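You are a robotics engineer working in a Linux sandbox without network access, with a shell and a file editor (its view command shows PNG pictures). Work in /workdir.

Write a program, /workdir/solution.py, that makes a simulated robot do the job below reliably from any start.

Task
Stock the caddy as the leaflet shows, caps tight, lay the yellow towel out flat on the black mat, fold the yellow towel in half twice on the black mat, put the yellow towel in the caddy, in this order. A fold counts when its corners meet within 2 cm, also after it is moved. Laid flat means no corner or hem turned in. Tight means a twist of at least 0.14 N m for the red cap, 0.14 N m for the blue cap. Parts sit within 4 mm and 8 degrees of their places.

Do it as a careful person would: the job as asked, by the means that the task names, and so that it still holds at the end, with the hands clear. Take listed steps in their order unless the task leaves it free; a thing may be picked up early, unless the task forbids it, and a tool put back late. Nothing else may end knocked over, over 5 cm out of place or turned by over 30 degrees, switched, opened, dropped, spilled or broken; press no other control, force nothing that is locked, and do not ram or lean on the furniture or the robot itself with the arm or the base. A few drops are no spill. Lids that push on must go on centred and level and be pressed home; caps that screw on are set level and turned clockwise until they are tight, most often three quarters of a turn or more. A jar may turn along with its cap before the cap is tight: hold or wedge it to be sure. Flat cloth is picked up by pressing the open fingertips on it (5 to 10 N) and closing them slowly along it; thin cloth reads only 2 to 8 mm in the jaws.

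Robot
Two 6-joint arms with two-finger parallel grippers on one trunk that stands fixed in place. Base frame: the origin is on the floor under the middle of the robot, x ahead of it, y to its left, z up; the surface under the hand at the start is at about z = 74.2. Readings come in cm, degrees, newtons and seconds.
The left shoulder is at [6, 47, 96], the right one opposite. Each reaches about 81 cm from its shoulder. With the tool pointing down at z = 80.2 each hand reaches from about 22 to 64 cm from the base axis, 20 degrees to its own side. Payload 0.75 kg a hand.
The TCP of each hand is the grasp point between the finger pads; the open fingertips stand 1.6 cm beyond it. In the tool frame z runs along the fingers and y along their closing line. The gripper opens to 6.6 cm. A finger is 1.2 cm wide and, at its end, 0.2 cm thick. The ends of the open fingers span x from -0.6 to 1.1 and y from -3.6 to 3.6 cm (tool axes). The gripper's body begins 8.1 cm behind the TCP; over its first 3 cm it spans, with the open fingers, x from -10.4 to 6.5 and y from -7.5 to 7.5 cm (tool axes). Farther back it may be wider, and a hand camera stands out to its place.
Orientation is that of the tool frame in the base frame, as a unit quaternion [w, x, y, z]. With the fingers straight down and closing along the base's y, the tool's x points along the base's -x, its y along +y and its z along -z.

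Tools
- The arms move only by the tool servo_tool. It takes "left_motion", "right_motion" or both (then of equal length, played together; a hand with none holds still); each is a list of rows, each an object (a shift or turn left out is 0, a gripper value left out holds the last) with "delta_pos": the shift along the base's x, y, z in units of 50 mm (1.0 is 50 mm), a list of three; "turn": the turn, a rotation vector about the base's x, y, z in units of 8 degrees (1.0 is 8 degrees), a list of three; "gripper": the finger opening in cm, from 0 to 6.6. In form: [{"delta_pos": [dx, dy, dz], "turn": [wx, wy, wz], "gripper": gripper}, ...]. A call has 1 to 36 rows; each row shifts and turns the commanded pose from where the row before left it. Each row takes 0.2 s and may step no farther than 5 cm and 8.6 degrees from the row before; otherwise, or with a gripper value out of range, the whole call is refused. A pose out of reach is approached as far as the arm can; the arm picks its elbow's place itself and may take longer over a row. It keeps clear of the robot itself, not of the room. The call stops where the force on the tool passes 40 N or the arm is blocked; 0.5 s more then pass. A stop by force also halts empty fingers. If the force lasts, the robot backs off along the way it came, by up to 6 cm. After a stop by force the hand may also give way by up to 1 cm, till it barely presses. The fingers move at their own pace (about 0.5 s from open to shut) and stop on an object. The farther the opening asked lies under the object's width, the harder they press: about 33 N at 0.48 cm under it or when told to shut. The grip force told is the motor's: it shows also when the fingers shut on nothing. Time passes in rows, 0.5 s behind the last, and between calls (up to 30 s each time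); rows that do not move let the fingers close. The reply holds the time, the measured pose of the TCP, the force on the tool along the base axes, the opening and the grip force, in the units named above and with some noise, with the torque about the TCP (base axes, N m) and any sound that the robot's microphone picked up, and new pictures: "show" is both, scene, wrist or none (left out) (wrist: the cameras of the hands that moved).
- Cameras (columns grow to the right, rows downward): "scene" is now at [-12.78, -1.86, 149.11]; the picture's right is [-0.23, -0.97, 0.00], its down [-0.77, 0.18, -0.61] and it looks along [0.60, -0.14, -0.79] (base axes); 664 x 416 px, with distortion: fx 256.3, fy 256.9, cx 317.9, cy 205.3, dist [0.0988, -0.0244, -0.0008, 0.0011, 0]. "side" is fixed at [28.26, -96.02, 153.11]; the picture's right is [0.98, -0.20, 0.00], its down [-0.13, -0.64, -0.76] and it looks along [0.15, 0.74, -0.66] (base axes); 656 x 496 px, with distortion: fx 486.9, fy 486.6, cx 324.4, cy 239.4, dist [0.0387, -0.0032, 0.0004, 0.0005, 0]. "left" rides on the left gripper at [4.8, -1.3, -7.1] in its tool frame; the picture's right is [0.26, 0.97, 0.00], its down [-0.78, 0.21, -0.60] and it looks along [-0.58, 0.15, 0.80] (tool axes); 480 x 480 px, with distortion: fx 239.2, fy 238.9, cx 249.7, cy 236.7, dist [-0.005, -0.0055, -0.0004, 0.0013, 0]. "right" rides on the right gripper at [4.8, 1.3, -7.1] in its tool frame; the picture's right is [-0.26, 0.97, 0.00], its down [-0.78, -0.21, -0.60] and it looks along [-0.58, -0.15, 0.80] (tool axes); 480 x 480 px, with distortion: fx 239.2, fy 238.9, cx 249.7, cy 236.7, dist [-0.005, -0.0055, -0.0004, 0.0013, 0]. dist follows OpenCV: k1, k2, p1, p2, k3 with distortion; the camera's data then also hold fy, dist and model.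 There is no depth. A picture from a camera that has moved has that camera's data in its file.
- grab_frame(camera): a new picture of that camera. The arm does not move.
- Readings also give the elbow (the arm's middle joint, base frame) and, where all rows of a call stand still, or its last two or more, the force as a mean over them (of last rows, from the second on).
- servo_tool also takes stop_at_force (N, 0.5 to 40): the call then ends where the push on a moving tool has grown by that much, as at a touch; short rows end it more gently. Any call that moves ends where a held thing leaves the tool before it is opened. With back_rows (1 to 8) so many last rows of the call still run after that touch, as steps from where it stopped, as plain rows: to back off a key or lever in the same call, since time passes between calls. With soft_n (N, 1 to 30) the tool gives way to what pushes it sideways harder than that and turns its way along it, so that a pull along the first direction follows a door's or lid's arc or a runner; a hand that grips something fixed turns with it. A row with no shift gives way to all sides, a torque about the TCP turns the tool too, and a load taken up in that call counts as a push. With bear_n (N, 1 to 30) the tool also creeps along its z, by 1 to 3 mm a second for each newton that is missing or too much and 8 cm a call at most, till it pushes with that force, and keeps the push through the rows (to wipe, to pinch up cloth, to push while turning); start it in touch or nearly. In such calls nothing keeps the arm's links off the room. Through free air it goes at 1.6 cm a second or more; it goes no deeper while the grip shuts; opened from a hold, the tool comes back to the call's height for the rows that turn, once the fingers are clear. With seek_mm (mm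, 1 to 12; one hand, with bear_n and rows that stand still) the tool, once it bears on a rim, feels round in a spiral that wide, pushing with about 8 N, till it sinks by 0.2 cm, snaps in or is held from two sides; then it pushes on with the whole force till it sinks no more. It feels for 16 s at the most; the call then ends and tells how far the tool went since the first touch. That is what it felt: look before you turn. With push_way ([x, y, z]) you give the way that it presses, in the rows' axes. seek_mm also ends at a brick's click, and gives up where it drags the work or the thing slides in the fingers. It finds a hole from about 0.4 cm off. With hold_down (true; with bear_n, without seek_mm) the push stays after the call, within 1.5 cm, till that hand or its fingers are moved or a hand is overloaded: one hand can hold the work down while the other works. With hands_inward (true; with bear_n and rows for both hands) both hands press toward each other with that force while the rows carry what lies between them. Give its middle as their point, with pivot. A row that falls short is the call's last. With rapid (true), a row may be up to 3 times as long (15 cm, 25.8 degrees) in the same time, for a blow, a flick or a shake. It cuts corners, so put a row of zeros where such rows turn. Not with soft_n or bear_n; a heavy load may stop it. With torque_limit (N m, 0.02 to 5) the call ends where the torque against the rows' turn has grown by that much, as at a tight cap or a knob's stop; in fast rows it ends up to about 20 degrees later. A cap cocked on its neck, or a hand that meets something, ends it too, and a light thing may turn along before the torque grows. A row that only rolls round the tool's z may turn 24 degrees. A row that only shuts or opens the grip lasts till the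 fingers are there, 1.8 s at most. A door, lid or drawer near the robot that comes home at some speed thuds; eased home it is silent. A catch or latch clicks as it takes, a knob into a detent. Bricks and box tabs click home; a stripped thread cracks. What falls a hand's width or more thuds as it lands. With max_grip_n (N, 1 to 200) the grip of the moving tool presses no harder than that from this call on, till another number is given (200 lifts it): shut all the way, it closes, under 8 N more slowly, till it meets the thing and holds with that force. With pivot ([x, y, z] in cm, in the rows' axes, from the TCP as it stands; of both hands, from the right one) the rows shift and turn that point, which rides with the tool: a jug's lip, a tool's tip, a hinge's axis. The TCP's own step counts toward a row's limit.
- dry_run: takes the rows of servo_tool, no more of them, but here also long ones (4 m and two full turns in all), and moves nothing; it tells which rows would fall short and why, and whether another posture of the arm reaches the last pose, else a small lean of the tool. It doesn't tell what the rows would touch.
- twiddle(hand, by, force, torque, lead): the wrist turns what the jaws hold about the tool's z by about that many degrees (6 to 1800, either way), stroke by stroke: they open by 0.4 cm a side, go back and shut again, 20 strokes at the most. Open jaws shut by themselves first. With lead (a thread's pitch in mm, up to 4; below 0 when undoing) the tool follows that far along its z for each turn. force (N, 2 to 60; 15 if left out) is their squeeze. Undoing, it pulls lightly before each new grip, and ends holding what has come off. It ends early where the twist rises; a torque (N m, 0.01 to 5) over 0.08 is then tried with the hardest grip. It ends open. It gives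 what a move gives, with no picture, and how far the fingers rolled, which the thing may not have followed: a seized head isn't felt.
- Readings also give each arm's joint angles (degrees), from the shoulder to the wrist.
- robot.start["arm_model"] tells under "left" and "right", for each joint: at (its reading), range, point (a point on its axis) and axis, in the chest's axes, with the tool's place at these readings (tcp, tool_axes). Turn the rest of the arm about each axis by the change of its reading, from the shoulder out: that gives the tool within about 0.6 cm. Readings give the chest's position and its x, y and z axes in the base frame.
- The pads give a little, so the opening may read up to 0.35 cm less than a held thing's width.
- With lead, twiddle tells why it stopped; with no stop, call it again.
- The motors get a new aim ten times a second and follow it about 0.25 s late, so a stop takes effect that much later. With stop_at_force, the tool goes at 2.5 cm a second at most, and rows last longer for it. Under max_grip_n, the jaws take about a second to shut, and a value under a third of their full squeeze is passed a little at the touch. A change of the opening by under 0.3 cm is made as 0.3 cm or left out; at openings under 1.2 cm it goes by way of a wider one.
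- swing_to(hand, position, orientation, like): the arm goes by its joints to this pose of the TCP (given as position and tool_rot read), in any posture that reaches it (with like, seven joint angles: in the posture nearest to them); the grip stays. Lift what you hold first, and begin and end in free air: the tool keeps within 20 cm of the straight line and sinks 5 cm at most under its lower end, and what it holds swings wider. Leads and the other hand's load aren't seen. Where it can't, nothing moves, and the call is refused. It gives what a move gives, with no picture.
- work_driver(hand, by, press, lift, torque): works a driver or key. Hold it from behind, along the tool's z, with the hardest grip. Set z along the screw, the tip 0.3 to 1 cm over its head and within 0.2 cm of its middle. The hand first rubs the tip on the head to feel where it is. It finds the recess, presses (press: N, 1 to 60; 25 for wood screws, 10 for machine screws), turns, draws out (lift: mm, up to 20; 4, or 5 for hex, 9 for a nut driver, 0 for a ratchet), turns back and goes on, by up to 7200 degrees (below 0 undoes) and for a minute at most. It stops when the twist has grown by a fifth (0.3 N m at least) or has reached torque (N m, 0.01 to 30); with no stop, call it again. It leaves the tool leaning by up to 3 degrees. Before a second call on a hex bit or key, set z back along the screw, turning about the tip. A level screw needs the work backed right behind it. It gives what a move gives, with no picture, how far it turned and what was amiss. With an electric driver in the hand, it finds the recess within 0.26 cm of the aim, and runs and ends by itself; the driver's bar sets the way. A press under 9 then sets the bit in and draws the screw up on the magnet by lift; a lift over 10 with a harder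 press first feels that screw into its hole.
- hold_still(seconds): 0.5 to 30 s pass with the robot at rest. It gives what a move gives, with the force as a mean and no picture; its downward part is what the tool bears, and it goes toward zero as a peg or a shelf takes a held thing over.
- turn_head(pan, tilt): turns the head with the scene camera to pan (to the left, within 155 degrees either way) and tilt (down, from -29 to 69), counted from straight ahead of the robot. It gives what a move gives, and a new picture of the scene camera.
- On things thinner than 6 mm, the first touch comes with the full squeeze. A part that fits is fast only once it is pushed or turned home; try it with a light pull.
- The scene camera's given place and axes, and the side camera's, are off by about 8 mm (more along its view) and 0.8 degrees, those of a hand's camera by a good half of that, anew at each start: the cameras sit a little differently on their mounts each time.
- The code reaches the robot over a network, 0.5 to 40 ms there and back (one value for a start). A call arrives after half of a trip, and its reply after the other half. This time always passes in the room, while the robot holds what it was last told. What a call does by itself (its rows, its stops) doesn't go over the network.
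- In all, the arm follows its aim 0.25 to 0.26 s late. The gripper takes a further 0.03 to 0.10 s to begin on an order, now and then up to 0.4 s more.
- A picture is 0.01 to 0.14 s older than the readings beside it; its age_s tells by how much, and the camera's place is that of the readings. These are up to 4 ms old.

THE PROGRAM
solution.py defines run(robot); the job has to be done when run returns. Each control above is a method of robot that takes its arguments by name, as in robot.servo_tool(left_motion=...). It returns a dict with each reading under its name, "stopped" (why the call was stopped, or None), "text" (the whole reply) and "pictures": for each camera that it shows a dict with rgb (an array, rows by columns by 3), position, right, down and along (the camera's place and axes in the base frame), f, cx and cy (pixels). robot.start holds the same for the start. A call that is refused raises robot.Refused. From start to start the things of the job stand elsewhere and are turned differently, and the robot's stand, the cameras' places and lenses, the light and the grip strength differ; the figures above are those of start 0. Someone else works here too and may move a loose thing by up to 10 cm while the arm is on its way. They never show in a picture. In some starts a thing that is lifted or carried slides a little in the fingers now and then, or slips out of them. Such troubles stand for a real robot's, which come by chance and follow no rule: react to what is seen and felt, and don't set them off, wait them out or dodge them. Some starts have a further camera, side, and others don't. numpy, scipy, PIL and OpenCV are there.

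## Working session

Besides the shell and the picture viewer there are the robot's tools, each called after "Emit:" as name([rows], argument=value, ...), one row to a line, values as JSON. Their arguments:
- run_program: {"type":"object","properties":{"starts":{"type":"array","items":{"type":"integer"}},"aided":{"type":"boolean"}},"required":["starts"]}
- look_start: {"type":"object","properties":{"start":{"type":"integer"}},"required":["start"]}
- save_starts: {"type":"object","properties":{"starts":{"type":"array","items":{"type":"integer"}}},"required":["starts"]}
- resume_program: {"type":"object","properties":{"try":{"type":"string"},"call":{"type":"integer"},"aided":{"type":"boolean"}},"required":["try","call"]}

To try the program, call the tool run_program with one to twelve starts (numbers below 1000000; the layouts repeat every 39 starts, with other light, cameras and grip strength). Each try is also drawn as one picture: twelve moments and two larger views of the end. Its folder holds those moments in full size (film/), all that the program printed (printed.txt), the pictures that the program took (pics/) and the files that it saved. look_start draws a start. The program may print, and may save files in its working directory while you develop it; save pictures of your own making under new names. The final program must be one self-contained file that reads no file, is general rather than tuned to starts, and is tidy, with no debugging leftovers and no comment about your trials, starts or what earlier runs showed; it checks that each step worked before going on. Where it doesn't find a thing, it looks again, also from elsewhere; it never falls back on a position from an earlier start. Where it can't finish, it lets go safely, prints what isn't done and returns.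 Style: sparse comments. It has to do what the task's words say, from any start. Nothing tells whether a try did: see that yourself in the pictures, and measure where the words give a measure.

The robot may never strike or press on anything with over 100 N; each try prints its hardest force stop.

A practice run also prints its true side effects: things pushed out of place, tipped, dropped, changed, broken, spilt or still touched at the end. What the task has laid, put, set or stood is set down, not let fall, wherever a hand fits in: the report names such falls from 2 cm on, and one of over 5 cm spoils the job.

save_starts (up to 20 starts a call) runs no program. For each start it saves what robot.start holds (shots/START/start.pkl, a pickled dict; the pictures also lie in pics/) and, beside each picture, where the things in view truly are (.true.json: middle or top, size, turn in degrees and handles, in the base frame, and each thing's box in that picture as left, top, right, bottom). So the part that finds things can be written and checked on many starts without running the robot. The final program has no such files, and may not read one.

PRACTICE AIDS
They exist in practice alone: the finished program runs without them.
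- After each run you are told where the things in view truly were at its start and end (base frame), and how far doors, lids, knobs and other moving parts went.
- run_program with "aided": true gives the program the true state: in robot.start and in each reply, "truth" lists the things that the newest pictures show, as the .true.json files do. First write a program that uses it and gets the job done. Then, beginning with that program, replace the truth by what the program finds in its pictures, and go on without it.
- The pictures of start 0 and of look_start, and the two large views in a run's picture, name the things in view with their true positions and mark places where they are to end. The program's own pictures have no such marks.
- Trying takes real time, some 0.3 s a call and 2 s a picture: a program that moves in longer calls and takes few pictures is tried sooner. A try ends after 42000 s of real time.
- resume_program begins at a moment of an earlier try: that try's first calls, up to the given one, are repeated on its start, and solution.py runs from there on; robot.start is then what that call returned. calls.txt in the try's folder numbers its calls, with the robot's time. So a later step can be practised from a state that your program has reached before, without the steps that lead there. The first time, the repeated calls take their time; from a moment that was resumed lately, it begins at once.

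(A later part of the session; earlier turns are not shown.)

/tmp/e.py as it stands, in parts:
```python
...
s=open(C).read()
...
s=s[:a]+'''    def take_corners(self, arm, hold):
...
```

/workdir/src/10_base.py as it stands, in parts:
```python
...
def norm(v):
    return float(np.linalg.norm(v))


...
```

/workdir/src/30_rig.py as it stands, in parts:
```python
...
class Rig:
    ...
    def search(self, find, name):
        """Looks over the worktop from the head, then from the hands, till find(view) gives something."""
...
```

```bash
cd /workdir
cp src/50_cloth.py dev/cloth_v14.py
cat > dev/t69.py <<'EOF'
import sys,re,json,glob,numpy as np,itertools
np.set_printoptions(precision=1,suppress=True,linewidth=200)
def own(l):
    m=re.search(r'own (\[\[.*\]\])',l); return np.array(json.loads(m.group(1))) if m else None
f=lambda v:'(%4.1f %4.1f)'%(v[0],v[1])
for d in sorted(glob.glob(f'runs/{sys.argv[1]}_start*'),key=lambda s:int(s.split('start')[1])):
    if len(sys.argv)>2 and d.split('start')[1] not in sys.argv[2:]: continue
    L=open(d+'/notes.txt').read().split('\n'); ends=[i for i,l in enumerate(L) if ' ends ' in l]
    print('==',d)
    for e,nxt in zip(ends,ends[1:]+[len(L)]):
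        nx=[i for i in range(e,len(L)) if '@survey' in L[i]][0]
        c=own(L[nx]); o=np.argsort(c[:,0]); near,far=o[:2],o[2:]
        ov=own(L[max(i for i in range(e) if '@over' in L[i])]); key=lambda k:ov[k,2]
        near=sorted(near,key=key); far=sorted(far,key=key); order=[far[0],far[1],near[1],near[0]]
        two=False
        for l in L[nx:nxt]:
            w=l.split()
            if len(w)<2: continue
            if w[1]=='@end': two=True
            if w[1] in('FAIL','LATE'): print('   ',l[:100]); continue
            if w[1] not in('@survey','@creased','@peeled','@end','@sight','@rim','@patted','@stowed','@hang'): continue
            c=own(l)[order]
            if w[1]=='@peeled': print(f'  {w[0]:>4} peeled vis {w[2]} z {c[2:,2]-74} L3-L4 {f(c[2]-c[3])}'); continue
            if not two or w[1]=='@end': print(f'  {w[0]:>4} {w[1]:9} L1 {f(c[0])} L2-L1 {f(c[1]-c[0])} L3-L4 {f(c[2]-c[3])}',l.split('open')[0].split(w[1])[1][:60] if w[1]=='@end' else ''); continue
            sp=max(np.linalg.norm((a-b)[:2]) for a,b in itertools.combinations(c,2)); x=''
            if w[1]=='@sight':
                t,u=[np.array(list(map(float,s.split()))) for s in re.findall(r'\[([-\d. ]+)\]',l)[:2]]; x=f'top-L4 {f(t-c[3])} outer-L1 {f(u-c[0])}'
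            if w[1]=='@patted' : continue
            print(f'  {w[0]:>4} {w[1]:9} {sp:.1f} L1 {f(c[0])} {f(c[1]-c[0])}{f(c[2]-c[0])}{f(c[3]-c[0])} z{c[:,2].max()-74:.1f} {x}')
EOF
python3 dev/t69.py 051
```

```text
== runs/051_start1
   628 @survey   L1 (62.1 -18.5) L2-L1 (-1.9  0.9) L3-L4 (-1.0 -1.0) 
   665 @creased  L1 (62.2 -18.4) L2-L1 (-1.7  1.0) L3-L4 (-0.7 -1.1) 
   678 peeled vis 0.91 z [7.  0.6] L3-L4 ( 3.1  4.1)
   709 peeled vis 0.70 z [6.4 0.6] L3-L4 ( 2.1  4.0)
   738 peeled vis 0.55 z [7.3 0.6] L3-L4 ( 1.7  4.3)
    754 FAIL the lower corner doesn't come into the fingers
== runs/051_start2
   636 @survey   L1 (61.9 -19.2) L2-L1 ( 0.2  0.4) L3-L4 ( 0.5  1.2) 
   668 @creased  L1 (61.9 -19.2) L2-L1 ( 0.4  0.3) L3-L4 ( 0.4  1.2) 
   681 peeled vis 0.99 z [7.4 0.3] L3-L4 ( 5.5  3.9)
   711 peeled vis 0.70 z [8.7 0.3] L3-L4 ( 3.1  4.3)
   741 peeled vis 0.00 z [7.7 7.6] L3-L4 ( 1.2  0.0)
   760 @end      L1 (49.6 -20.7) L2-L1 (-2.6 -3.1) L3-L4 ( 1.0  0.1)  [50.53 -21.37 74.40] [4.76 2.55 0.00] [46.27 -18.83 74.40] 
   778 @sight    3.9 L1 (49.6 -20.9) (-2.6 -2.9)(-0.5 -0.8)(-2.4 -1.2) z2.0 top-L4 (-0.6  0.4) outer-L1 (-2.5 -2.9)
   790 @sight    3.5 L1 (49.7 -21.0) (-2.0 -2.7)( 0.8 -0.6)(-1.6 -1.1) z1.8 top-L4 (-0.4  0.4) outer-L1 ( 1.3 -2.3)
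   803 @sight    4.8 L1 (49.6 -20.8) (-1.8 -2.8)( 2.4 -0.4)( 0.5 -0.4) z2.2 top-L4 (-0.5  0.7) outer-L1 ( 2.3 -0.4)
   816 @sight    4.7 L1 (49.7 -20.9) (-1.9 -2.9)( 2.2 -0.7)( 0.4 -1.4) z1.5 top-L4 (-0.3  0.4) outer-L1 ( 2.4 -1.1)
   818 @survey   4.7 L1 (49.7 -20.9) (-1.9 -2.9)( 2.2 -0.7)( 0.4 -1.4) z1.5 
   857 @sight    4.3 L1 (49.6 -20.9) (-1.8 -2.9)( 2.0 -0.8)(-0.1 -1.5) z1.4 top-L4 (-0.6  0.6) outer-L1 ( 2.1 -2.2)
   872 @hang     6.9 L1 (29.3 -42.4) (-2.6  3.7)(-6.7  1.8)(-6.0  2.8) z11.7 
   875 @rim      8.7 L1 (33.6 -46.1) (-3.8  4.4)(-8.2  2.9)(-7.4  3.7) z2.3 
   884 @sight    4.4 L1 (33.2 -47.5) (-2.0  0.6)(-4.0 -1.8)(-3.2 -0.8) z1.7 top-L4 (-0.2 -0.9) outer-L1 (-1.8  0.2)
   908 @sight    4.4 L1 (33.2 -47.5) (-1.9  0.7)(-4.0 -1.8)(-3.1 -0.6) z1.7 top-L4 (-0.2 -1.1) outer-L1 (-1.6  0.3)
   912 @stowed   4.4 L1 (33.2 -47.5) (-1.9  0.7)(-4.0 -1.8)(-3.1 -0.6) z1.7 
== runs/051_start4
   475 @survey   L1 (62.2 -18.7) L2-L1 (-0.4  0.6) L3-L4 ( 0.3 -1.1) 
   507 @creased  L1 (62.2 -18.7) L2-L1 (-0.3  0.5) L3-L4 ( 0.4 -0.7) 
   520 peeled vis 0.00 z [6.6 6.9] L3-L4 (-1.2 -0.2)
   539 @end      L1 (50.3 -19.1) L2-L1 (-0.9 -0.2) L3-L4 (-1.2  0.0)  [50.59 -19.34 74.40] [3.26 2.62 0.00] [47.69 -16.98 74.40] 
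   557 @sight    2.1 L1 (50.3 -19.1) (-0.8 -0.3)( 0.9 -1.5)(-1.2 -1.1) z1.9 top-L4 (-0.1  0.0) outer-L1 ( 0.8 -1.5)
   569 @sight    2.9 L1 (50.3 -19.1) (-0.8 -0.3)( 1.7 -1.7)( 0.0 -1.1) z1.1 top-L4 (-0.1  0.1) outer-L1 ( 1.7 -1.6)
   571 @survey   2.9 L1 (50.3 -19.1) (-0.8 -0.3)( 1.7 -1.7)( 0.0 -1.1) z1.1 
   610 @sight    3.0 L1 (50.3 -19.0) (-0.8 -0.2)( 1.8 -1.6)(-0.2 -1.2) z1.1 top-L4 (-0.3  0.0) outer-L1 ( 1.3 -1.9)
   625 @hang     2.5 L1 (24.9 -31.5) (-0.9  0.4)(-2.2  1.2)(-0.8  1.5) z12.0 
   628 @rim      5.4 L1 (29.1 -37.0) (-2.0  1.9)(-3.9  3.7)(-2.4  3.7) z4.2 
   637 @sight    3.2 L1 (30.8 -41.0) (-1.0 -0.8)(-2.7  1.7)(-1.1  2.2) z1.3 top-L4 (-1.4 -0.8) outer-L1 (-2.2  2.0)
   661 @sight    3.3 L1 (30.9 -41.1) (-0.9 -0.7)(-2.8  1.8)(-1.4  2.3) z1.3 top-L4 (-1.2 -0.9) outer-L1 (-2.1  2.2)
   665 @stowed   3.3 L1 (30.9 -41.1) (-0.9 -0.7)(-2.8  1.8)(-1.4  2.3) z1.3 
== runs/051_start5
   473 @survey   L1 (62.5 -18.4) L2-L1 (-0.4  0.3) L3-L4 ( 0.5 -0.2) 
   505 @creased  L1 (62.5 -18.4) L2-L1 (-0.2  0.3) L3-L4 ( 0.8  0.3) 
   518 peeled vis 0.00 z [8.9 7.4] L3-L4 ( 0.1  2.0)
   537 @end      L1 (49.9 -21.6) L2-L1 (-0.1  0.3) L3-L4 ( 0.1  0.7)  [49.95 -21.85 74.40] [3.37 2.59 0.00] [46.98 -19.46 74.40] 
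   555 @sight    6.0 L1 (49.9 -21.6) ( 0.0  0.2)( 1.2 -0.7)(-4.7  0.4) z2.7 top-L4 ( 0.9 -0.0) outer-L1 ( 1.0 -1.1)
   567 @sight    2.3 L1 (49.9 -21.6) ( 0.2  0.3)( 1.8 -1.4)( 0.4 -1.2) z2.5 top-L4 (-1.0 -0.3) outer-L1 ( 1.9 -1.6)
   577 @sight    2.3 L1 (49.9 -21.6) ( 0.1  0.3)( 1.7 -1.3)( 0.2 -0.8) z2.7 top-L4 (-1.2 -0.1) outer-L1 ( 1.8 -1.6)
   579 @survey   2.3 L1 (49.9 -21.6) ( 0.1  0.3)( 1.7 -1.3)( 0.2 -0.8) z2.7 
   618 @sight    2.2 L1 (49.9 -21.6) ( 0.1  0.3)( 1.7 -1.2)( 0.3 -0.9) z2.6 top-L4 (-1.7  0.4) outer-L1 ( 1.3 -1.7)
   634 @hang     4.5 L1 (27.0 -41.4) (-1.7  1.5)(-2.7  1.7)(-3.4  3.0) z12.0 
   637 @rim      5.4 L1 (30.5 -45.9) (-1.0  2.0)(-3.6  3.1)(-2.8  4.6) z4.0 
   646 @sight    3.3 L1 (35.7 -47.2) (-1.4  0.7)(-1.7  2.5)(-1.0  3.1) z1.3 top-L4 (-0.0 -1.0) outer-L1 (-2.7  2.0)
   670 @sight    3.8 L1 (36.3 -47.4) (-2.1  1.0)(-2.2  2.7)(-1.6  3.4) z1.8 top-L4 ( 0.2 -1.0) outer-L1 (-3.3  2.4)
   674 @stowed   3.8 L1 (36.3 -47.4) (-2.1  1.0)(-2.2  2.7)(-1.6  3.4) z1.8 
== runs/051_start9
   471 @survey   L1 (61.6 -22.6) L2-L1 (-0.2  1.0) L3-L4 ( 0.3  0.5) 
   508 @creased  L1 (61.6 -22.6) L2-L1 (-0.1  0.9) L3-L4 ( 0.3  0.5) 
   521 peeled vis 0.00 z [9.3 8.4] L3-L4 ( 1.2  2.2)
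   540 @end      L1 (50.0 -24.7) L2-L1 (-1.5 -0.6) L3-L4 ( 0.9  1.7)  [50.07 -25.42 74.40] [3.23 2.42 0.00] [47.33 -23.09 74.40] 
    541 FAIL the left hand can't reach that far
== runs/051_start10
   635 @survey   L1 (62.7 -17.7) L2-L1 ( 0.0  0.0) L3-L4 (-0.6  0.4) 
   667 @creased  L1 (62.7 -17.7) L2-L1 ( 0.0  0.1) L3-L4 (-0.4  0.6) 
   680 peeled vis 0.00 z [8.5 7.5] L3-L4 ( 0.3  0.6)
   699 @end      L1 (50.8 -18.1) L2-L1 (-2.2 -1.9) L3-L4 ( 0.6 -0.2)  [51.76 -19.72 74.40] [3.32 2.75 0.00] [48.68 -17.38 74.40] 
   717 @sight    3.7 L1 (50.8 -18.1) (-2.2 -2.1)( 1.4 -1.2)(-2.1 -2.0) z2.1 top-L4 (-0.5 -0.4) outer-L1 ( 1.4 -1.5)
   729 @sight    4.2 L1 (50.8 -18.1) (-2.1 -2.2)( 2.0 -1.1)(-1.4 -1.9) z1.8 top-L4 (-0.2 -0.2) outer-L1 ( 1.5 -2.0)
   742 @sight    5.4 L1 (50.8 -18.1) (-1.5 -1.9)( 3.6  0.0)( 0.4 -1.2) z1.5 top-L4 ( 0.0 -0.0) outer-L1 ( 3.5 -1.7)
   744 @survey   5.4 L1 (50.8 -18.1) (-1.5 -1.9)( 3.6  0.0)( 0.4 -1.2) z1.5 
   783 @sight    5.0 L1 (50.8 -18.1) (-1.2 -1.1)( 3.6  0.3)( 0.2 -0.9) z1.7 top-L4 (-0.6 -0.3) outer-L1 ( 3.3 -1.2)
   798 @hang     5.7 L1 (23.6 -32.8) (-0.8  3.1)(-4.9 -0.8)(-2.7  2.5) z13.3 
   801 @rim      5.7 L1 (26.5 -37.3) (-0.3  4.0)(-4.2 -0.2)(-1.9  3.1) z3.7 
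   810 @sight    4.7 L1 (30.5 -41.7) ( 0.9  2.8)(-3.1  0.3)(-0.8  1.9) z1.8 top-L4 (-1.7 -2.4) outer-L1 ( 0.3  1.6)
   834 @sight    4.5 L1 (29.4 -39.7) ( 2.0  0.7)(-2.0 -1.3)( 0.4 -0.1) z2.5 top-L4 (-1.6 -1.9) outer-L1 ( 0.5 -0.1)
   838 @stowed   4.5 L1 (29.4 -39.7) ( 2.0  0.7)(-2.0 -1.3)( 0.4 -0.1) z2.5 
== runs/051_start20
   444 @survey   L1 (62.8 -21.2) L2-L1 (-0.3 -0.1) L3-L4 (-0.1  0.0) 
   476 @creased  L1 (62.8 -21.2) L2-L1 ( 0.0  0.1) L3-L4 ( 0.3  0.4) 
   489 peeled vis 0.00 z [9.2 6.7] L3-L4 ( 0.3  0.9)
   508 @end      L1 (49.8 -24.5) L2-L1 ( 0.0  0.0) L3-L4 ( 0.3 -0.4)  [50.71 -24.19 74.40] [3.23 2.77 0.00] [47.62 -21.95 74.40] 
   526 @sight    1.7 L1 (49.8 -24.6) ( 0.1  0.1)( 1.2 -0.2)(-0.5 -0.4) z2.2 top-L4 (-0.1  0.8) outer-L1 ( 1.9  0.2)
   538 @sight    1.8 L1 (49.8 -24.6) ( 0.2  0.1)( 1.7 -0.7)( 1.5 -0.7) z1.4 top-L4 ( 0.2  0.5) outer-L1 ( 2.4 -0.4)
   550 @sight    1.2 L1 (49.8 -24.6) ( 0.1  0.2)( 0.7 -0.8)(-0.4 -0.9) z1.9 top-L4 ( 0.0  0.7) outer-L1 ( 1.7 -0.4)
   559 @sight    1.3 L1 (49.8 -24.6) ( 0.1  0.2)( 1.1 -0.7)( 0.5 -0.5) z2.1 top-L4 ( 0.0  0.7) outer-L1 ( 1.9 -0.2)
   561 @survey   1.3 L1 (49.8 -24.6) ( 0.1  0.2)( 1.1 -0.7)( 0.5 -0.5) z2.1 
   600 @sight    1.4 L1 (49.7 -24.7) ( 0.1  0.1)( 1.2 -0.8)( 0.2 -1.1) z1.5 top-L4 ( 0.0  0.6) outer-L1 ( 1.9 -0.6)
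   616 @hang     5.9 L1 (27.1 -49.2) (-1.3  1.8)(-2.2  3.6)(-2.7  5.3) z12.6 
   619 @rim      6.5 L1 (30.6 -53.0) (-1.2  1.8)(-1.4  3.1)(-3.2  5.7) z3.3 
   628 @sight    3.2 L1 (34.0 -53.3) ( 0.4  1.2)(-0.2  2.4)( 1.1  3.0) z1.3 top-L4 ( 0.8 -1.1) outer-L1 (-0.2  1.5)
   652 @sight    3.2 L1 (34.3 -53.1) ( 0.0  1.5)(-0.4  2.6)( 0.5  3.2) z1.1 top-L4 ( 0.6 -1.6) outer-L1 (-0.6  2.2)
   656 @stowed   3.2 L1 (34.3 -53.1) ( 0.0  1.5)(-0.4  2.6)( 0.5  3.2) z1.1 
== runs/051_start21
   567 @survey   L1 (62.1 -20.3) L2-L1 ( 0.1  2.3) L3-L4 ( 0.7  0.5) 
   599 @creased  L1 (62.1 -20.3) L2-L1 ( 0.5  2.1) L3-L4 ( 0.9  0.6) 
   612 peeled vis 0.00 z [8.  7.5] L3-L4 ( 0.4  1.5)
   631 @end      L1 (50.3 -21.4) L2-L1 (-0.2  0.9) L3-L4 ( 0.4  1.0)  [51.29 -20.70 74.40] [3.28 2.54 0.00] [48.41 -18.36 74.40] 
   649 @sight    1.6 L1 (50.3 -21.4) (-0.1  0.6)( 0.6  1.5)(-0.6  1.1) z2.2 top-L4 (-0.4  0.9) outer-L1 ( 0.7  0.7)
   661 @sight    1.8 L1 (50.4 -21.4) (-0.2  0.4)( 1.3  1.3)( 0.5  0.6) z1.4 top-L4 (-0.1  0.7) outer-L1 ( 1.5  0.5)
   663 @survey   1.8 L1 (50.4 -21.4) (-0.2  0.4)( 1.3  1.3)( 0.5  0.6) z1.4 
   702 @sight    1.5 L1 (50.4 -21.4) (-0.2  0.4)( 0.9  1.2)( 0.1  0.5) z1.4 top-L4 (-0.2  0.8) outer-L1 ( 1.1  0.4)
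   717 @hang     5.3 L1 (28.3 -32.0) (-4.0 -0.8)(-5.3 -0.5)(-5.3  0.7) z10.7 
   720 @rim      7.6 L1 (31.9 -36.7) (-4.5  2.3)(-5.6  0.4)(-6.8  3.5) z2.8 
   729 @sight    5.2 L1 (30.7 -37.6) (-3.2 -3.2)(-2.7 -4.5)(-2.4 -2.1) z1.9 top-L4 ( 0.5 -0.8) outer-L1 (-2.8 -3.2)
   753 @sight    5.3 L1 (30.7 -37.6) (-3.2 -3.3)(-2.7 -4.6)(-2.3 -2.3) z2.0 top-L4 ( 0.4 -1.0) outer-L1 ( 0.2 -0.2)
   757 @stowed   5.3 L1 (30.7 -37.6) (-3.2 -3.3)(-2.7 -4.6)(-2.3 -2.3) z2.0 
== runs/051_start26
   496 @survey   L1 (64.4 -17.4) L2-L1 (-0.6  0.1) L3-L4 (-0.3 -0.5) 
   522 @creased  L1 (64.4 -17.4) L2-L1 (-0.6  0.1) L3-L4 (-0.2 -0.1) 
   535 peeled vis 0.00 z [7.2 7.5] L3-L4 (-0.1 -0.6)
   554 @end      L1 (50.3 -19.8) L2-L1 (-0.9 -0.2) L3-L4 (-0.4 -0.2)  [51.38 -19.86 74.40] [3.36 2.71 0.00] [48.37 -17.42 74.40] 
   573 @sight    2.8 L1 (50.3 -19.8) (-0.9 -0.2)( 1.6 -1.4)(-0.4 -1.5) z1.2 top-L4 ( 0.3 -0.1) outer-L1 ( 2.1 -1.8)
   585 @sight    3.3 L1 (50.3 -19.8) (-0.8 -0.2)( 2.3 -1.4)( 1.2 -1.3) z1.1 top-L4 ( 0.4 -0.3) outer-L1 ( 3.0 -1.5)
   597 @sight    2.9 L1 (50.3 -19.8) (-1.0 -0.2)( 1.7 -1.2)( 0.4 -0.8) z1.0 top-L4 ( 0.4 -0.1) outer-L1 ( 2.3 -1.2)
   610 @sight    2.9 L1 (50.3 -19.8) (-1.0 -0.2)( 1.7 -1.2)( 0.7 -0.5) z1.1 top-L4 ( 0.5 -0.2) outer-L1 ( 2.4 -1.3)
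   612 @survey   2.9 L1 (50.3 -19.8) (-1.0 -0.2)( 1.7 -1.2)( 0.7 -0.5) z1.1 
   651 @sight    3.0 L1 (50.3 -19.8) (-0.9 -0.2)( 1.9 -1.2)( 0.9 -0.7) z1.0 top-L4 ( 0.3 -0.4) outer-L1 ( 2.1 -1.5)
   667 @hang     2.8 L1 (30.2 -41.2) (-0.3  0.6)(-1.9  1.4)(-0.3  2.8) z11.5 
   670 @rim      5.0 L1 (34.6 -45.2) (-0.9  0.1)(-3.7  3.3)(-1.6  4.0) z2.5 
   679 @sight    3.2 L1 (37.0 -50.2) (-0.5  0.9)(-2.8  1.5)(-0.9  3.0) z3.1 top-L4 ( 0.9 -0.9) outer-L1 (-1.8  2.2)
   703 @sight    3.8 L1 (37.1 -50.6) (-1.1  0.9)(-3.1  2.0)(-1.0  3.7) z1.3 top-L4 ( 0.4 -0.4) outer-L1 (-2.2  3.2)
   707 @stowed   3.8 L1 (37.1 -50.6) (-1.1  0.9)(-3.1  2.0)(-1.0  3.7) z1.3 
== runs/051_start27
   460 @survey   L1 (62.4 -18.6) L2-L1 (-0.4 -0.3) L3-L4 ( 1.0  0.3) 
   492 @creased  L1 (62.4 -18.6) L2-L1 ( 0.0  0.0) L3-L4 ( 1.3  0.7) 
   505 peeled vis 0.00 z [8.4 7.2] L3-L4 ( 0.9  0.6)
   524 @end      L1 (50.7 -19.2) L2-L1 (-0.9 -0.2) L3-L4 ( 1.0 -0.8)  [50.84 -19.10 74.40] [3.30 2.65 0.00] [47.94 -16.65 74.40] 
   542 @sight    3.2 L1 (50.7 -19.2) (-0.3 -0.2)( 0.4 -0.5)(-2.6  0.5) z3.1 top-L4 (-0.5  0.7) outer-L1 ( 0.5 -0.2)
   554 @sight    1.5 L1 (50.7 -19.2) (-0.1 -0.2)( 0.8 -0.5)(-0.7 -0.7) z1.9 top-L4 ( 0.9  0.6) outer-L1 ( 0.8 -0.3)
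   556 @survey   1.5 L1 (50.7 -19.2) (-0.1 -0.2)( 0.8 -0.5)(-0.7 -0.7) z1.9 
   595 @sight    1.5 L1 (50.7 -19.2) (-0.1 -0.2)( 0.5 -0.6)(-1.0 -0.7) z1.9 top-L4 (-0.8  1.1) outer-L1 ( 0.5 -0.2)
   610 @hang     4.8 L1 (27.6 -31.6) (-2.6  0.4)(-3.8  0.6)(-4.4  2.0) z11.2 
   613 @rim      6.1 L1 (30.9 -35.0) (-2.6  0.7)(-4.3  0.6)(-5.3  3.0) z3.7 
   622 @sight    4.5 L1 (31.6 -39.3) (-2.6 -1.6)(-3.3 -3.1)(-3.3 -1.3) z2.1 top-L4 ( 0.1 -1.1) outer-L1 (-3.2 -0.5)
   646 @sight    4.2 L1 (31.3 -39.8) (-2.9 -1.0)(-3.3 -2.6)(-2.9 -0.4) z2.5 top-L4 ( 0.2 -1.3) outer-L1 (-3.2 -0.1)
   650 @stowed   4.2 L1 (31.3 -39.8) (-2.9 -1.0)(-3.3 -2.6)(-2.9 -0.4) z2.5 
== runs/051_start29
   652 @survey   L1 (65.0 -17.0) L2-L1 ( 0.9  0.1) L3-L4 (-1.0  0.2) 
   678 @creased  L1 (65.3 -17.0) L2-L1 ( 0.7  0.3) L3-L4 (-0.6  0.3) 
   691 peeled vis 0.00 z [9.3 8.4] L3-L4 ( 0.3  0.0)
   710 @end      L1 (49.5 -18.6) L2-L1 ( 0.2  0.3) L3-L4 ( 0.3 -0.5)  [51.81 -18.80 74.40] [3.55 2.94 0.00] [48.41 -16.38 74.40] 
   728 @sight    2.3 L1 (50.1 -18.6) (-0.3  0.1)( 2.0  0.5)( 0.2 -0.1) z1.6 top-L4 (-0.4 -0.0) outer-L1 ( 1.6 -0.5)
   740 @sight    2.9 L1 (50.9 -18.6) (-0.9 -0.1)( 2.0  0.3)( 0.3 -0.5) z0.7 top-L4 ( 0.3 -0.3) outer-L1 ( 2.0 -0.8)
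   742 @survey   2.9 L1 (50.9 -18.6) (-0.9 -0.1)( 2.0  0.3)( 0.3 -0.5) z0.7 
   781 @sight    2.9 L1 (50.8 -18.6) (-0.9 -0.1)( 2.0  0.3)(-0.7 -0.5) z0.9 top-L4 ( 0.0 -0.0) outer-L1 ( 1.8 -0.6)
   797 @hang     2.8 L1 (27.3 -37.8) ( 1.1  1.3)(-0.5 -0.2)( 0.9  2.2) z11.7 
   800 @rim      2.8 L1 (29.7 -41.1) ( 1.6  1.3)(-0.1 -0.3)( 1.5  2.0) z2.3 
   809 @sight    3.1 L1 (33.2 -45.2) ( 1.8  0.5)(-0.8  0.0)( 1.8  1.7) z1.3 top-L4 (-2.0 -2.4) outer-L1 (-0.7 -0.8)
   833 @sight    2.3 L1 (32.9 -45.1) ( 1.2  0.1)(-0.5 -0.2)( 1.2  1.3) z0.9 top-L4 ( 0.4 -0.4) outer-L1 (-0.4 -0.8)
   837 @stowed   2.3 L1 (32.9 -45.1) ( 1.2  0.1)(-0.5 -0.2)( 1.2  1.3) z0.9 
== runs/051_start33
```

```bash
cd /workdir && cat dev/t63.py | head -30; python3 dev/stages.py 042; python3 dev/stages.py 048; python3 dev/t63.py 051 hang:0,rim:0,bay:0 4 5 20 21 26 27
```

```text
# usage: t63.py RUN tag:k,tag:k starts... : k-th snap with the tag after the last "@end" note ('find' = look before)
exec(open('/workdir/dev/lib.py').read())
fs=[];lab=[]
for s in sys.argv[3:]:
    r=Replay(f'{sys.argv[1]}_start{s}'); L=[l.split() for l in open(r.dir+'/notes.txt') if l.split()[0].isdigit()]
    k=next(i for i,w in enumerate(L) if w[1]=='@'+os.environ.get('FROM','end'))
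    for tag in sys.argv[2].split(','):
        t,j=tag.split(':'); ws=[w for w in L[k:] if w[1]==t]; w=ws[int(j)] if len(ws)>int(j) else None
        c=[(n,c) for (n,c) in r.files if w and n==int(w[0])]
        fs.append(r.files[c[0]] if c else fs[-1]); lab.append(f'{s} {t} {w and w[0]}')
mont(fs,'v/a.png',int(os.environ.get('COLS',len(sys.argv[2].split(',')))),int(os.environ.get('W',320)),lab)
0: flat@582 0.97 | f1 near [-0.5  0.4] far [-0.7 -0.1] | f2@716 2.2 [-0.1  0. ][1.9 0.2][-0.1 -0.6] z76.3 | peel 0.0 [5.4 5.5 7.1 7. ] | end 2.0
1: flat@414 1.0 | f1 near [-0.4  0.2] far [-0.8  0.7] | f2@550 11.2 [-2.5 -1.6][-0.1 -1.3][-10.8   1.9] z76.4 | peel 0.0 [5.2 5.6 4.9 3.6] | end 26.3
2: flat@397 0.95 | f1 near [0.2 0.2] far [-0.7 -1. ] | f2@532 1.6 [-0.4 -1.1][ 0.4 -1.2][-1.1 -0.8] z76.2 | peel 0.0 [5.3 6.1 6.  7.4] | end 2.8
3:
5: flat@430 0.97 | f1 near [-0.3  1.3] far [-0.7  1.1] | f2@566 5.1 [-4.8 -1.8][-3.4  2.2][-2.8 -0.2] z75.3 | peel 0.0 [6.2 4.6 6.  6.5] | end 33.1
10: flat@419 0.98 | f1 near [ 0.3 -0.3] far [-0.1  0.3] | f2@554 4.2 [-2.  -2.3][ 2.1 -1.2][-0.5 -1. ] z75.6 | peel 0.1 [0.6 0.5 5.1 5.9] | end 18.5
11: flat@423 0.99 | f1 near [0.7 0.5] far [0.4 0.5] | f2@559 6.5 [-2.6 -3.2][2.3 1. ][-0.8  0.7] z75.8
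16:
20: flat@401 0.99 | f1 near [ 0.7 -0.7] far [0.1 0.6] | f2@536 2.0 [-1.2 -1.1][ 0.8 -1.5][-1.1 -1.1] z75.5 | peel 0.0 [5.5 5.7 4.9 7.9] | end 4.7
28:
29: flat@429 0.97 | f1 near [ 0.3 -0.4] far [-0.8  1.6] | f2@564 12.4 [-2.5 -0.9][-0.3 -1.6][-12.    2.5] z75.7 | peel 0.0 [5.6 5.2 7.6 1.8] | end 22.2
31: flat@634 0.99 | f1 near [-0.2  0.8] far [-1.3  2.1] | f2@769 3.6 [-1.8  1.8][ 1.2 -0.2][-0.8 -0.5] z76.3 | peel 0.0 [5.4 5.1 7.2 7.3] | end 4.7
3: flat@389 0.99 | f1 near [0.4 0.2] far [-0.5  0.1] | f2@516 4.2 [-2.1 -1.4][0.8 1.7][-0.1  1.5] z75.7 | peel 0.0 [5.6 6.3 6.2 7.7]
7: flat@425 0.99 | f1 near [ 0.2 -0.5] far [0.  0.9] | f2@541 1.5 [-0.1  0.5][0.9 0.9][-0.4  1.4] z75.2 | peel 0.0 [5.5 7.5 7.3 9.4]
8: flat@403 1.0 | f1 near [0.3 0.6] far [-0.1  0.6] | f2@519 3.4 [0.1 0.6][0.3 2.4][-1.   3.3] z77.1 | peel 0.0 [ 7.2  7.8  7.5 10.6]
12: flat@405 1.0 | f1 near [-1.2  0.5] far [-0.5 -0.4] | f2@531 3.3 [-0.6 -0.3][-1.8  2.2][-2.3  2.3] z77.5 | peel 8.1 [1.1 5.7 8.3 2.4]
13:
14: flat@441 0.98 | f1 near [-0.3 -0.2] far [-0.5  0.7] | f2@558 2.6 [-0.1  0.8][-0.4  2.2][-0.6  2.5] z74.9 | peel 0.0 [7.5 6.7 8.2 7.9]
15: flat@717 0.97 | f1 near [0.4 0.4] far [-1.1  0.3] | f2@832 3.0 [-0.2  0.4][-0.8  0.3][-1.4  2.6] z76.2 | peel 0.0 [6.1 7.9 8.3 8.7]
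16: flat@663 0.96 | f1 near [ 0.4 -1. ] far [-1.4 -0.1] | f2@779 10.1 [-1.7 -0.1][-8.1  5.8][-6.8  7.5] z79.5 | peel 0.0 [5.1 5.9 1.3 0.8]
17: flat@486 0.96 | f1 near [-0.4 -0.7] far [-0.6 -3.1] | f2@602 3.7 [-1.1 -3.5][ 0.1 -1.2][-1.  -1.1] z76.4 | peel 0.2 [1.3 5.7 7.3 9. ]
28: flat@512 0.98 | f1 near [-0.3 -2.4] far [-0.9 -2. ] | f2@629 6.7 [-3.6 -3.9][0.6 0.1][-3.   2.8] z76.1
30: flat@549 0.98 | f1 near [1.  0.3] far [0.1 0.1] | f2@664 3.8 [0.3 0.1][-0.7  3.7][-2.6  1.5] z77.4 | peel 0.0 [6.  6.5 7.7 9.6]
31: flat@412 0.98 | f1 near [-0.4  0.5] far [-1.4  1. ] | f2@527 5.8 [-1.2  1.1][2.7 1.2][-3.1  1.5] z77.7 | peel 0.0 [5.5 6.8 6.1 9.4]Traceback (most recent call last):
  File "/workdir/dev/t63.py", line 10, in <module>
    fs.append(r.files[c[0]] if c else fs[-1]); lab.append(f'{s} {t} {w and w[0]}')
                                      ~~^^^^
IndexError: list index out of range
```

View /workdir/v/a.png

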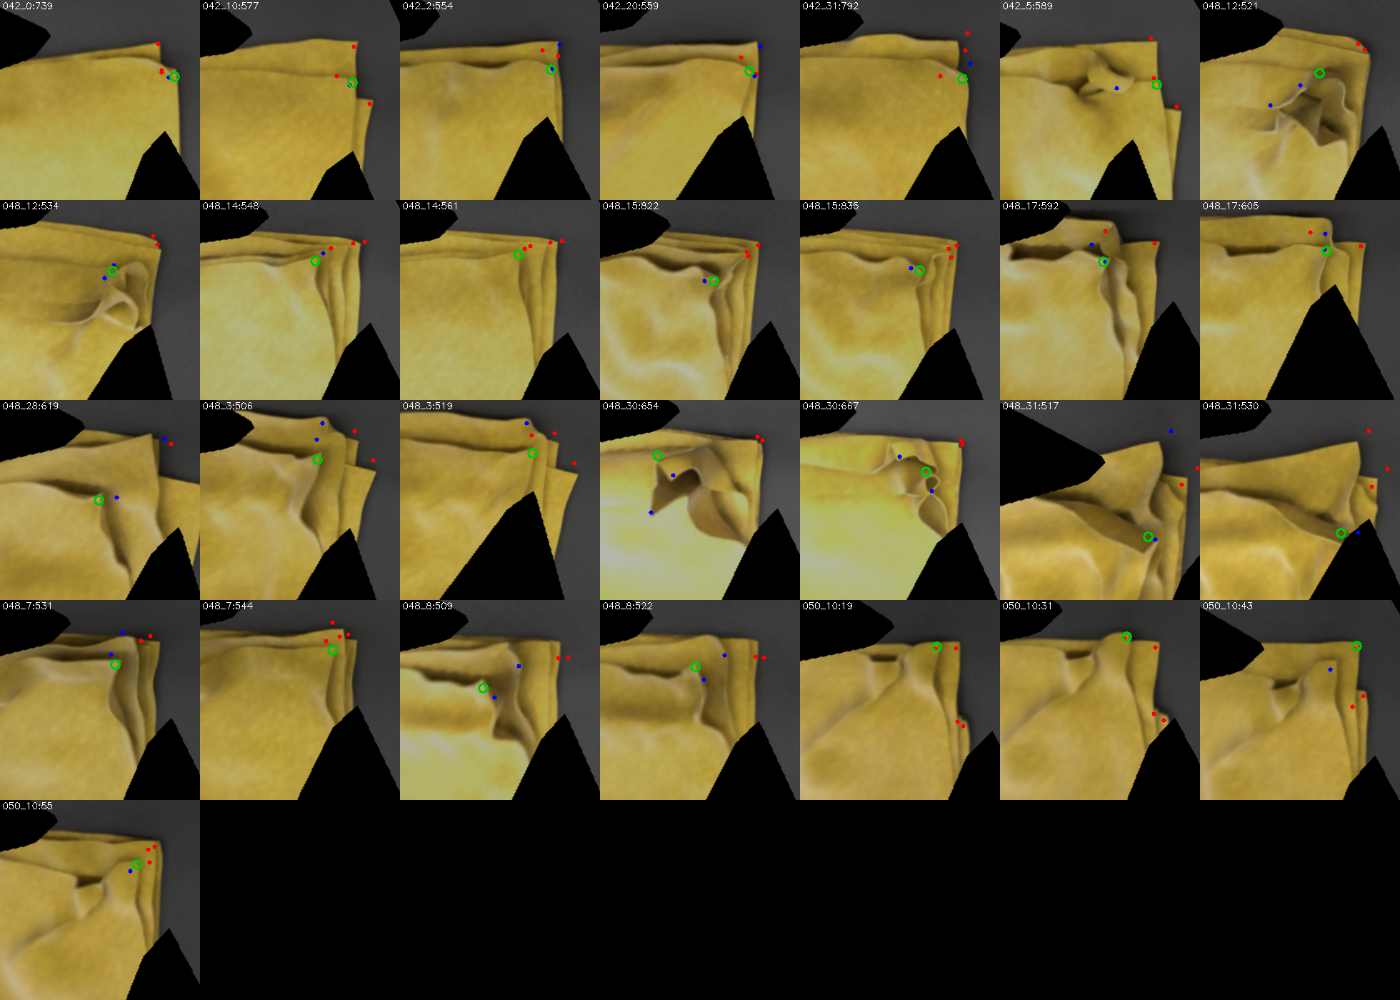

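```bash
cd /workdir && W=400 python3 dev/t63.py 051 @bay:0 4 5 10 20 21 26 27 29 && COLS=4 W=400 python3 dev/t63.py 051 @bay:0 4 5 10 20 21 26 27 29; cp v/a.png v/b.png; COLS=4 W=400 python3 dev/t63.py 051 @survey:0 4 5 10 20 21 26 27 29 2>&1 | tail -1; cat dev/top.py | head -30
```

```text
# usage: top.py run_start:n,n,n ... : top-down charts of scene pictures with true corners
exec(open('/workdir/dev/lib.py').read())
ims=[];CELL=float(os.environ.get('CELL',0.2))
for a in sys.argv[1:]:
    run,ns=a.split(':'); r=Replay(run)
    if not ns[0].isdigit(): ns=','.join(l.split()[0] for l in open(r.dir+'/notes.txt') if l.split()[1:2] and l.split()[1] in ['@'+t for t in ns.split(',')])
    for n in filter(None,ns.split(',')):
        v=r.view(int(n)); s=spot_towel(v); c=s.inside.mean(0) if s else r.mat.p[:2]; ch=Chart(c-24,c+24,CELL)
        im=np.dstack([ch.lay(v,v.rgb[...,k].astype(np.float32),CLOTH) for k in (2,1,0)]); im=np.ascontiguousarray(np.clip(im,0,255).astype(np.uint8)[::-1,::-1])
        H=im.shape[0]; px=lambda p:(int(H-1-(p[1]-ch.low[1])/CELL),int(H-1-(p[0]-ch.low[0])/CELL))
        t=TRUTH.get('yellow towel',{})
        for k,p in enumerate(t.get('own_corners',[])): cv2.circle(im,px(p),2,(0,0,255) if p[2]<75.2 else (255,0,0),-1)
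        cv2.putText(im,f"{run.split('start')[1]}:{n} {t.get('lies_open')}",(3,12),0,.42,(255,255,255),1); ims.append(im)
cols=int(os.environ.get('C',6)); ims=[cv2.resize(i,ims[0].shape[1::-1]) for i in ims]; ims+=[0*ims[0]]*(-len(ims)%cols)
cv2.imwrite('/workdir/v/a.png',np.vstack([np.hstack(ims[i:i+cols]) for i in range(0,len(ims),cols)]))
```

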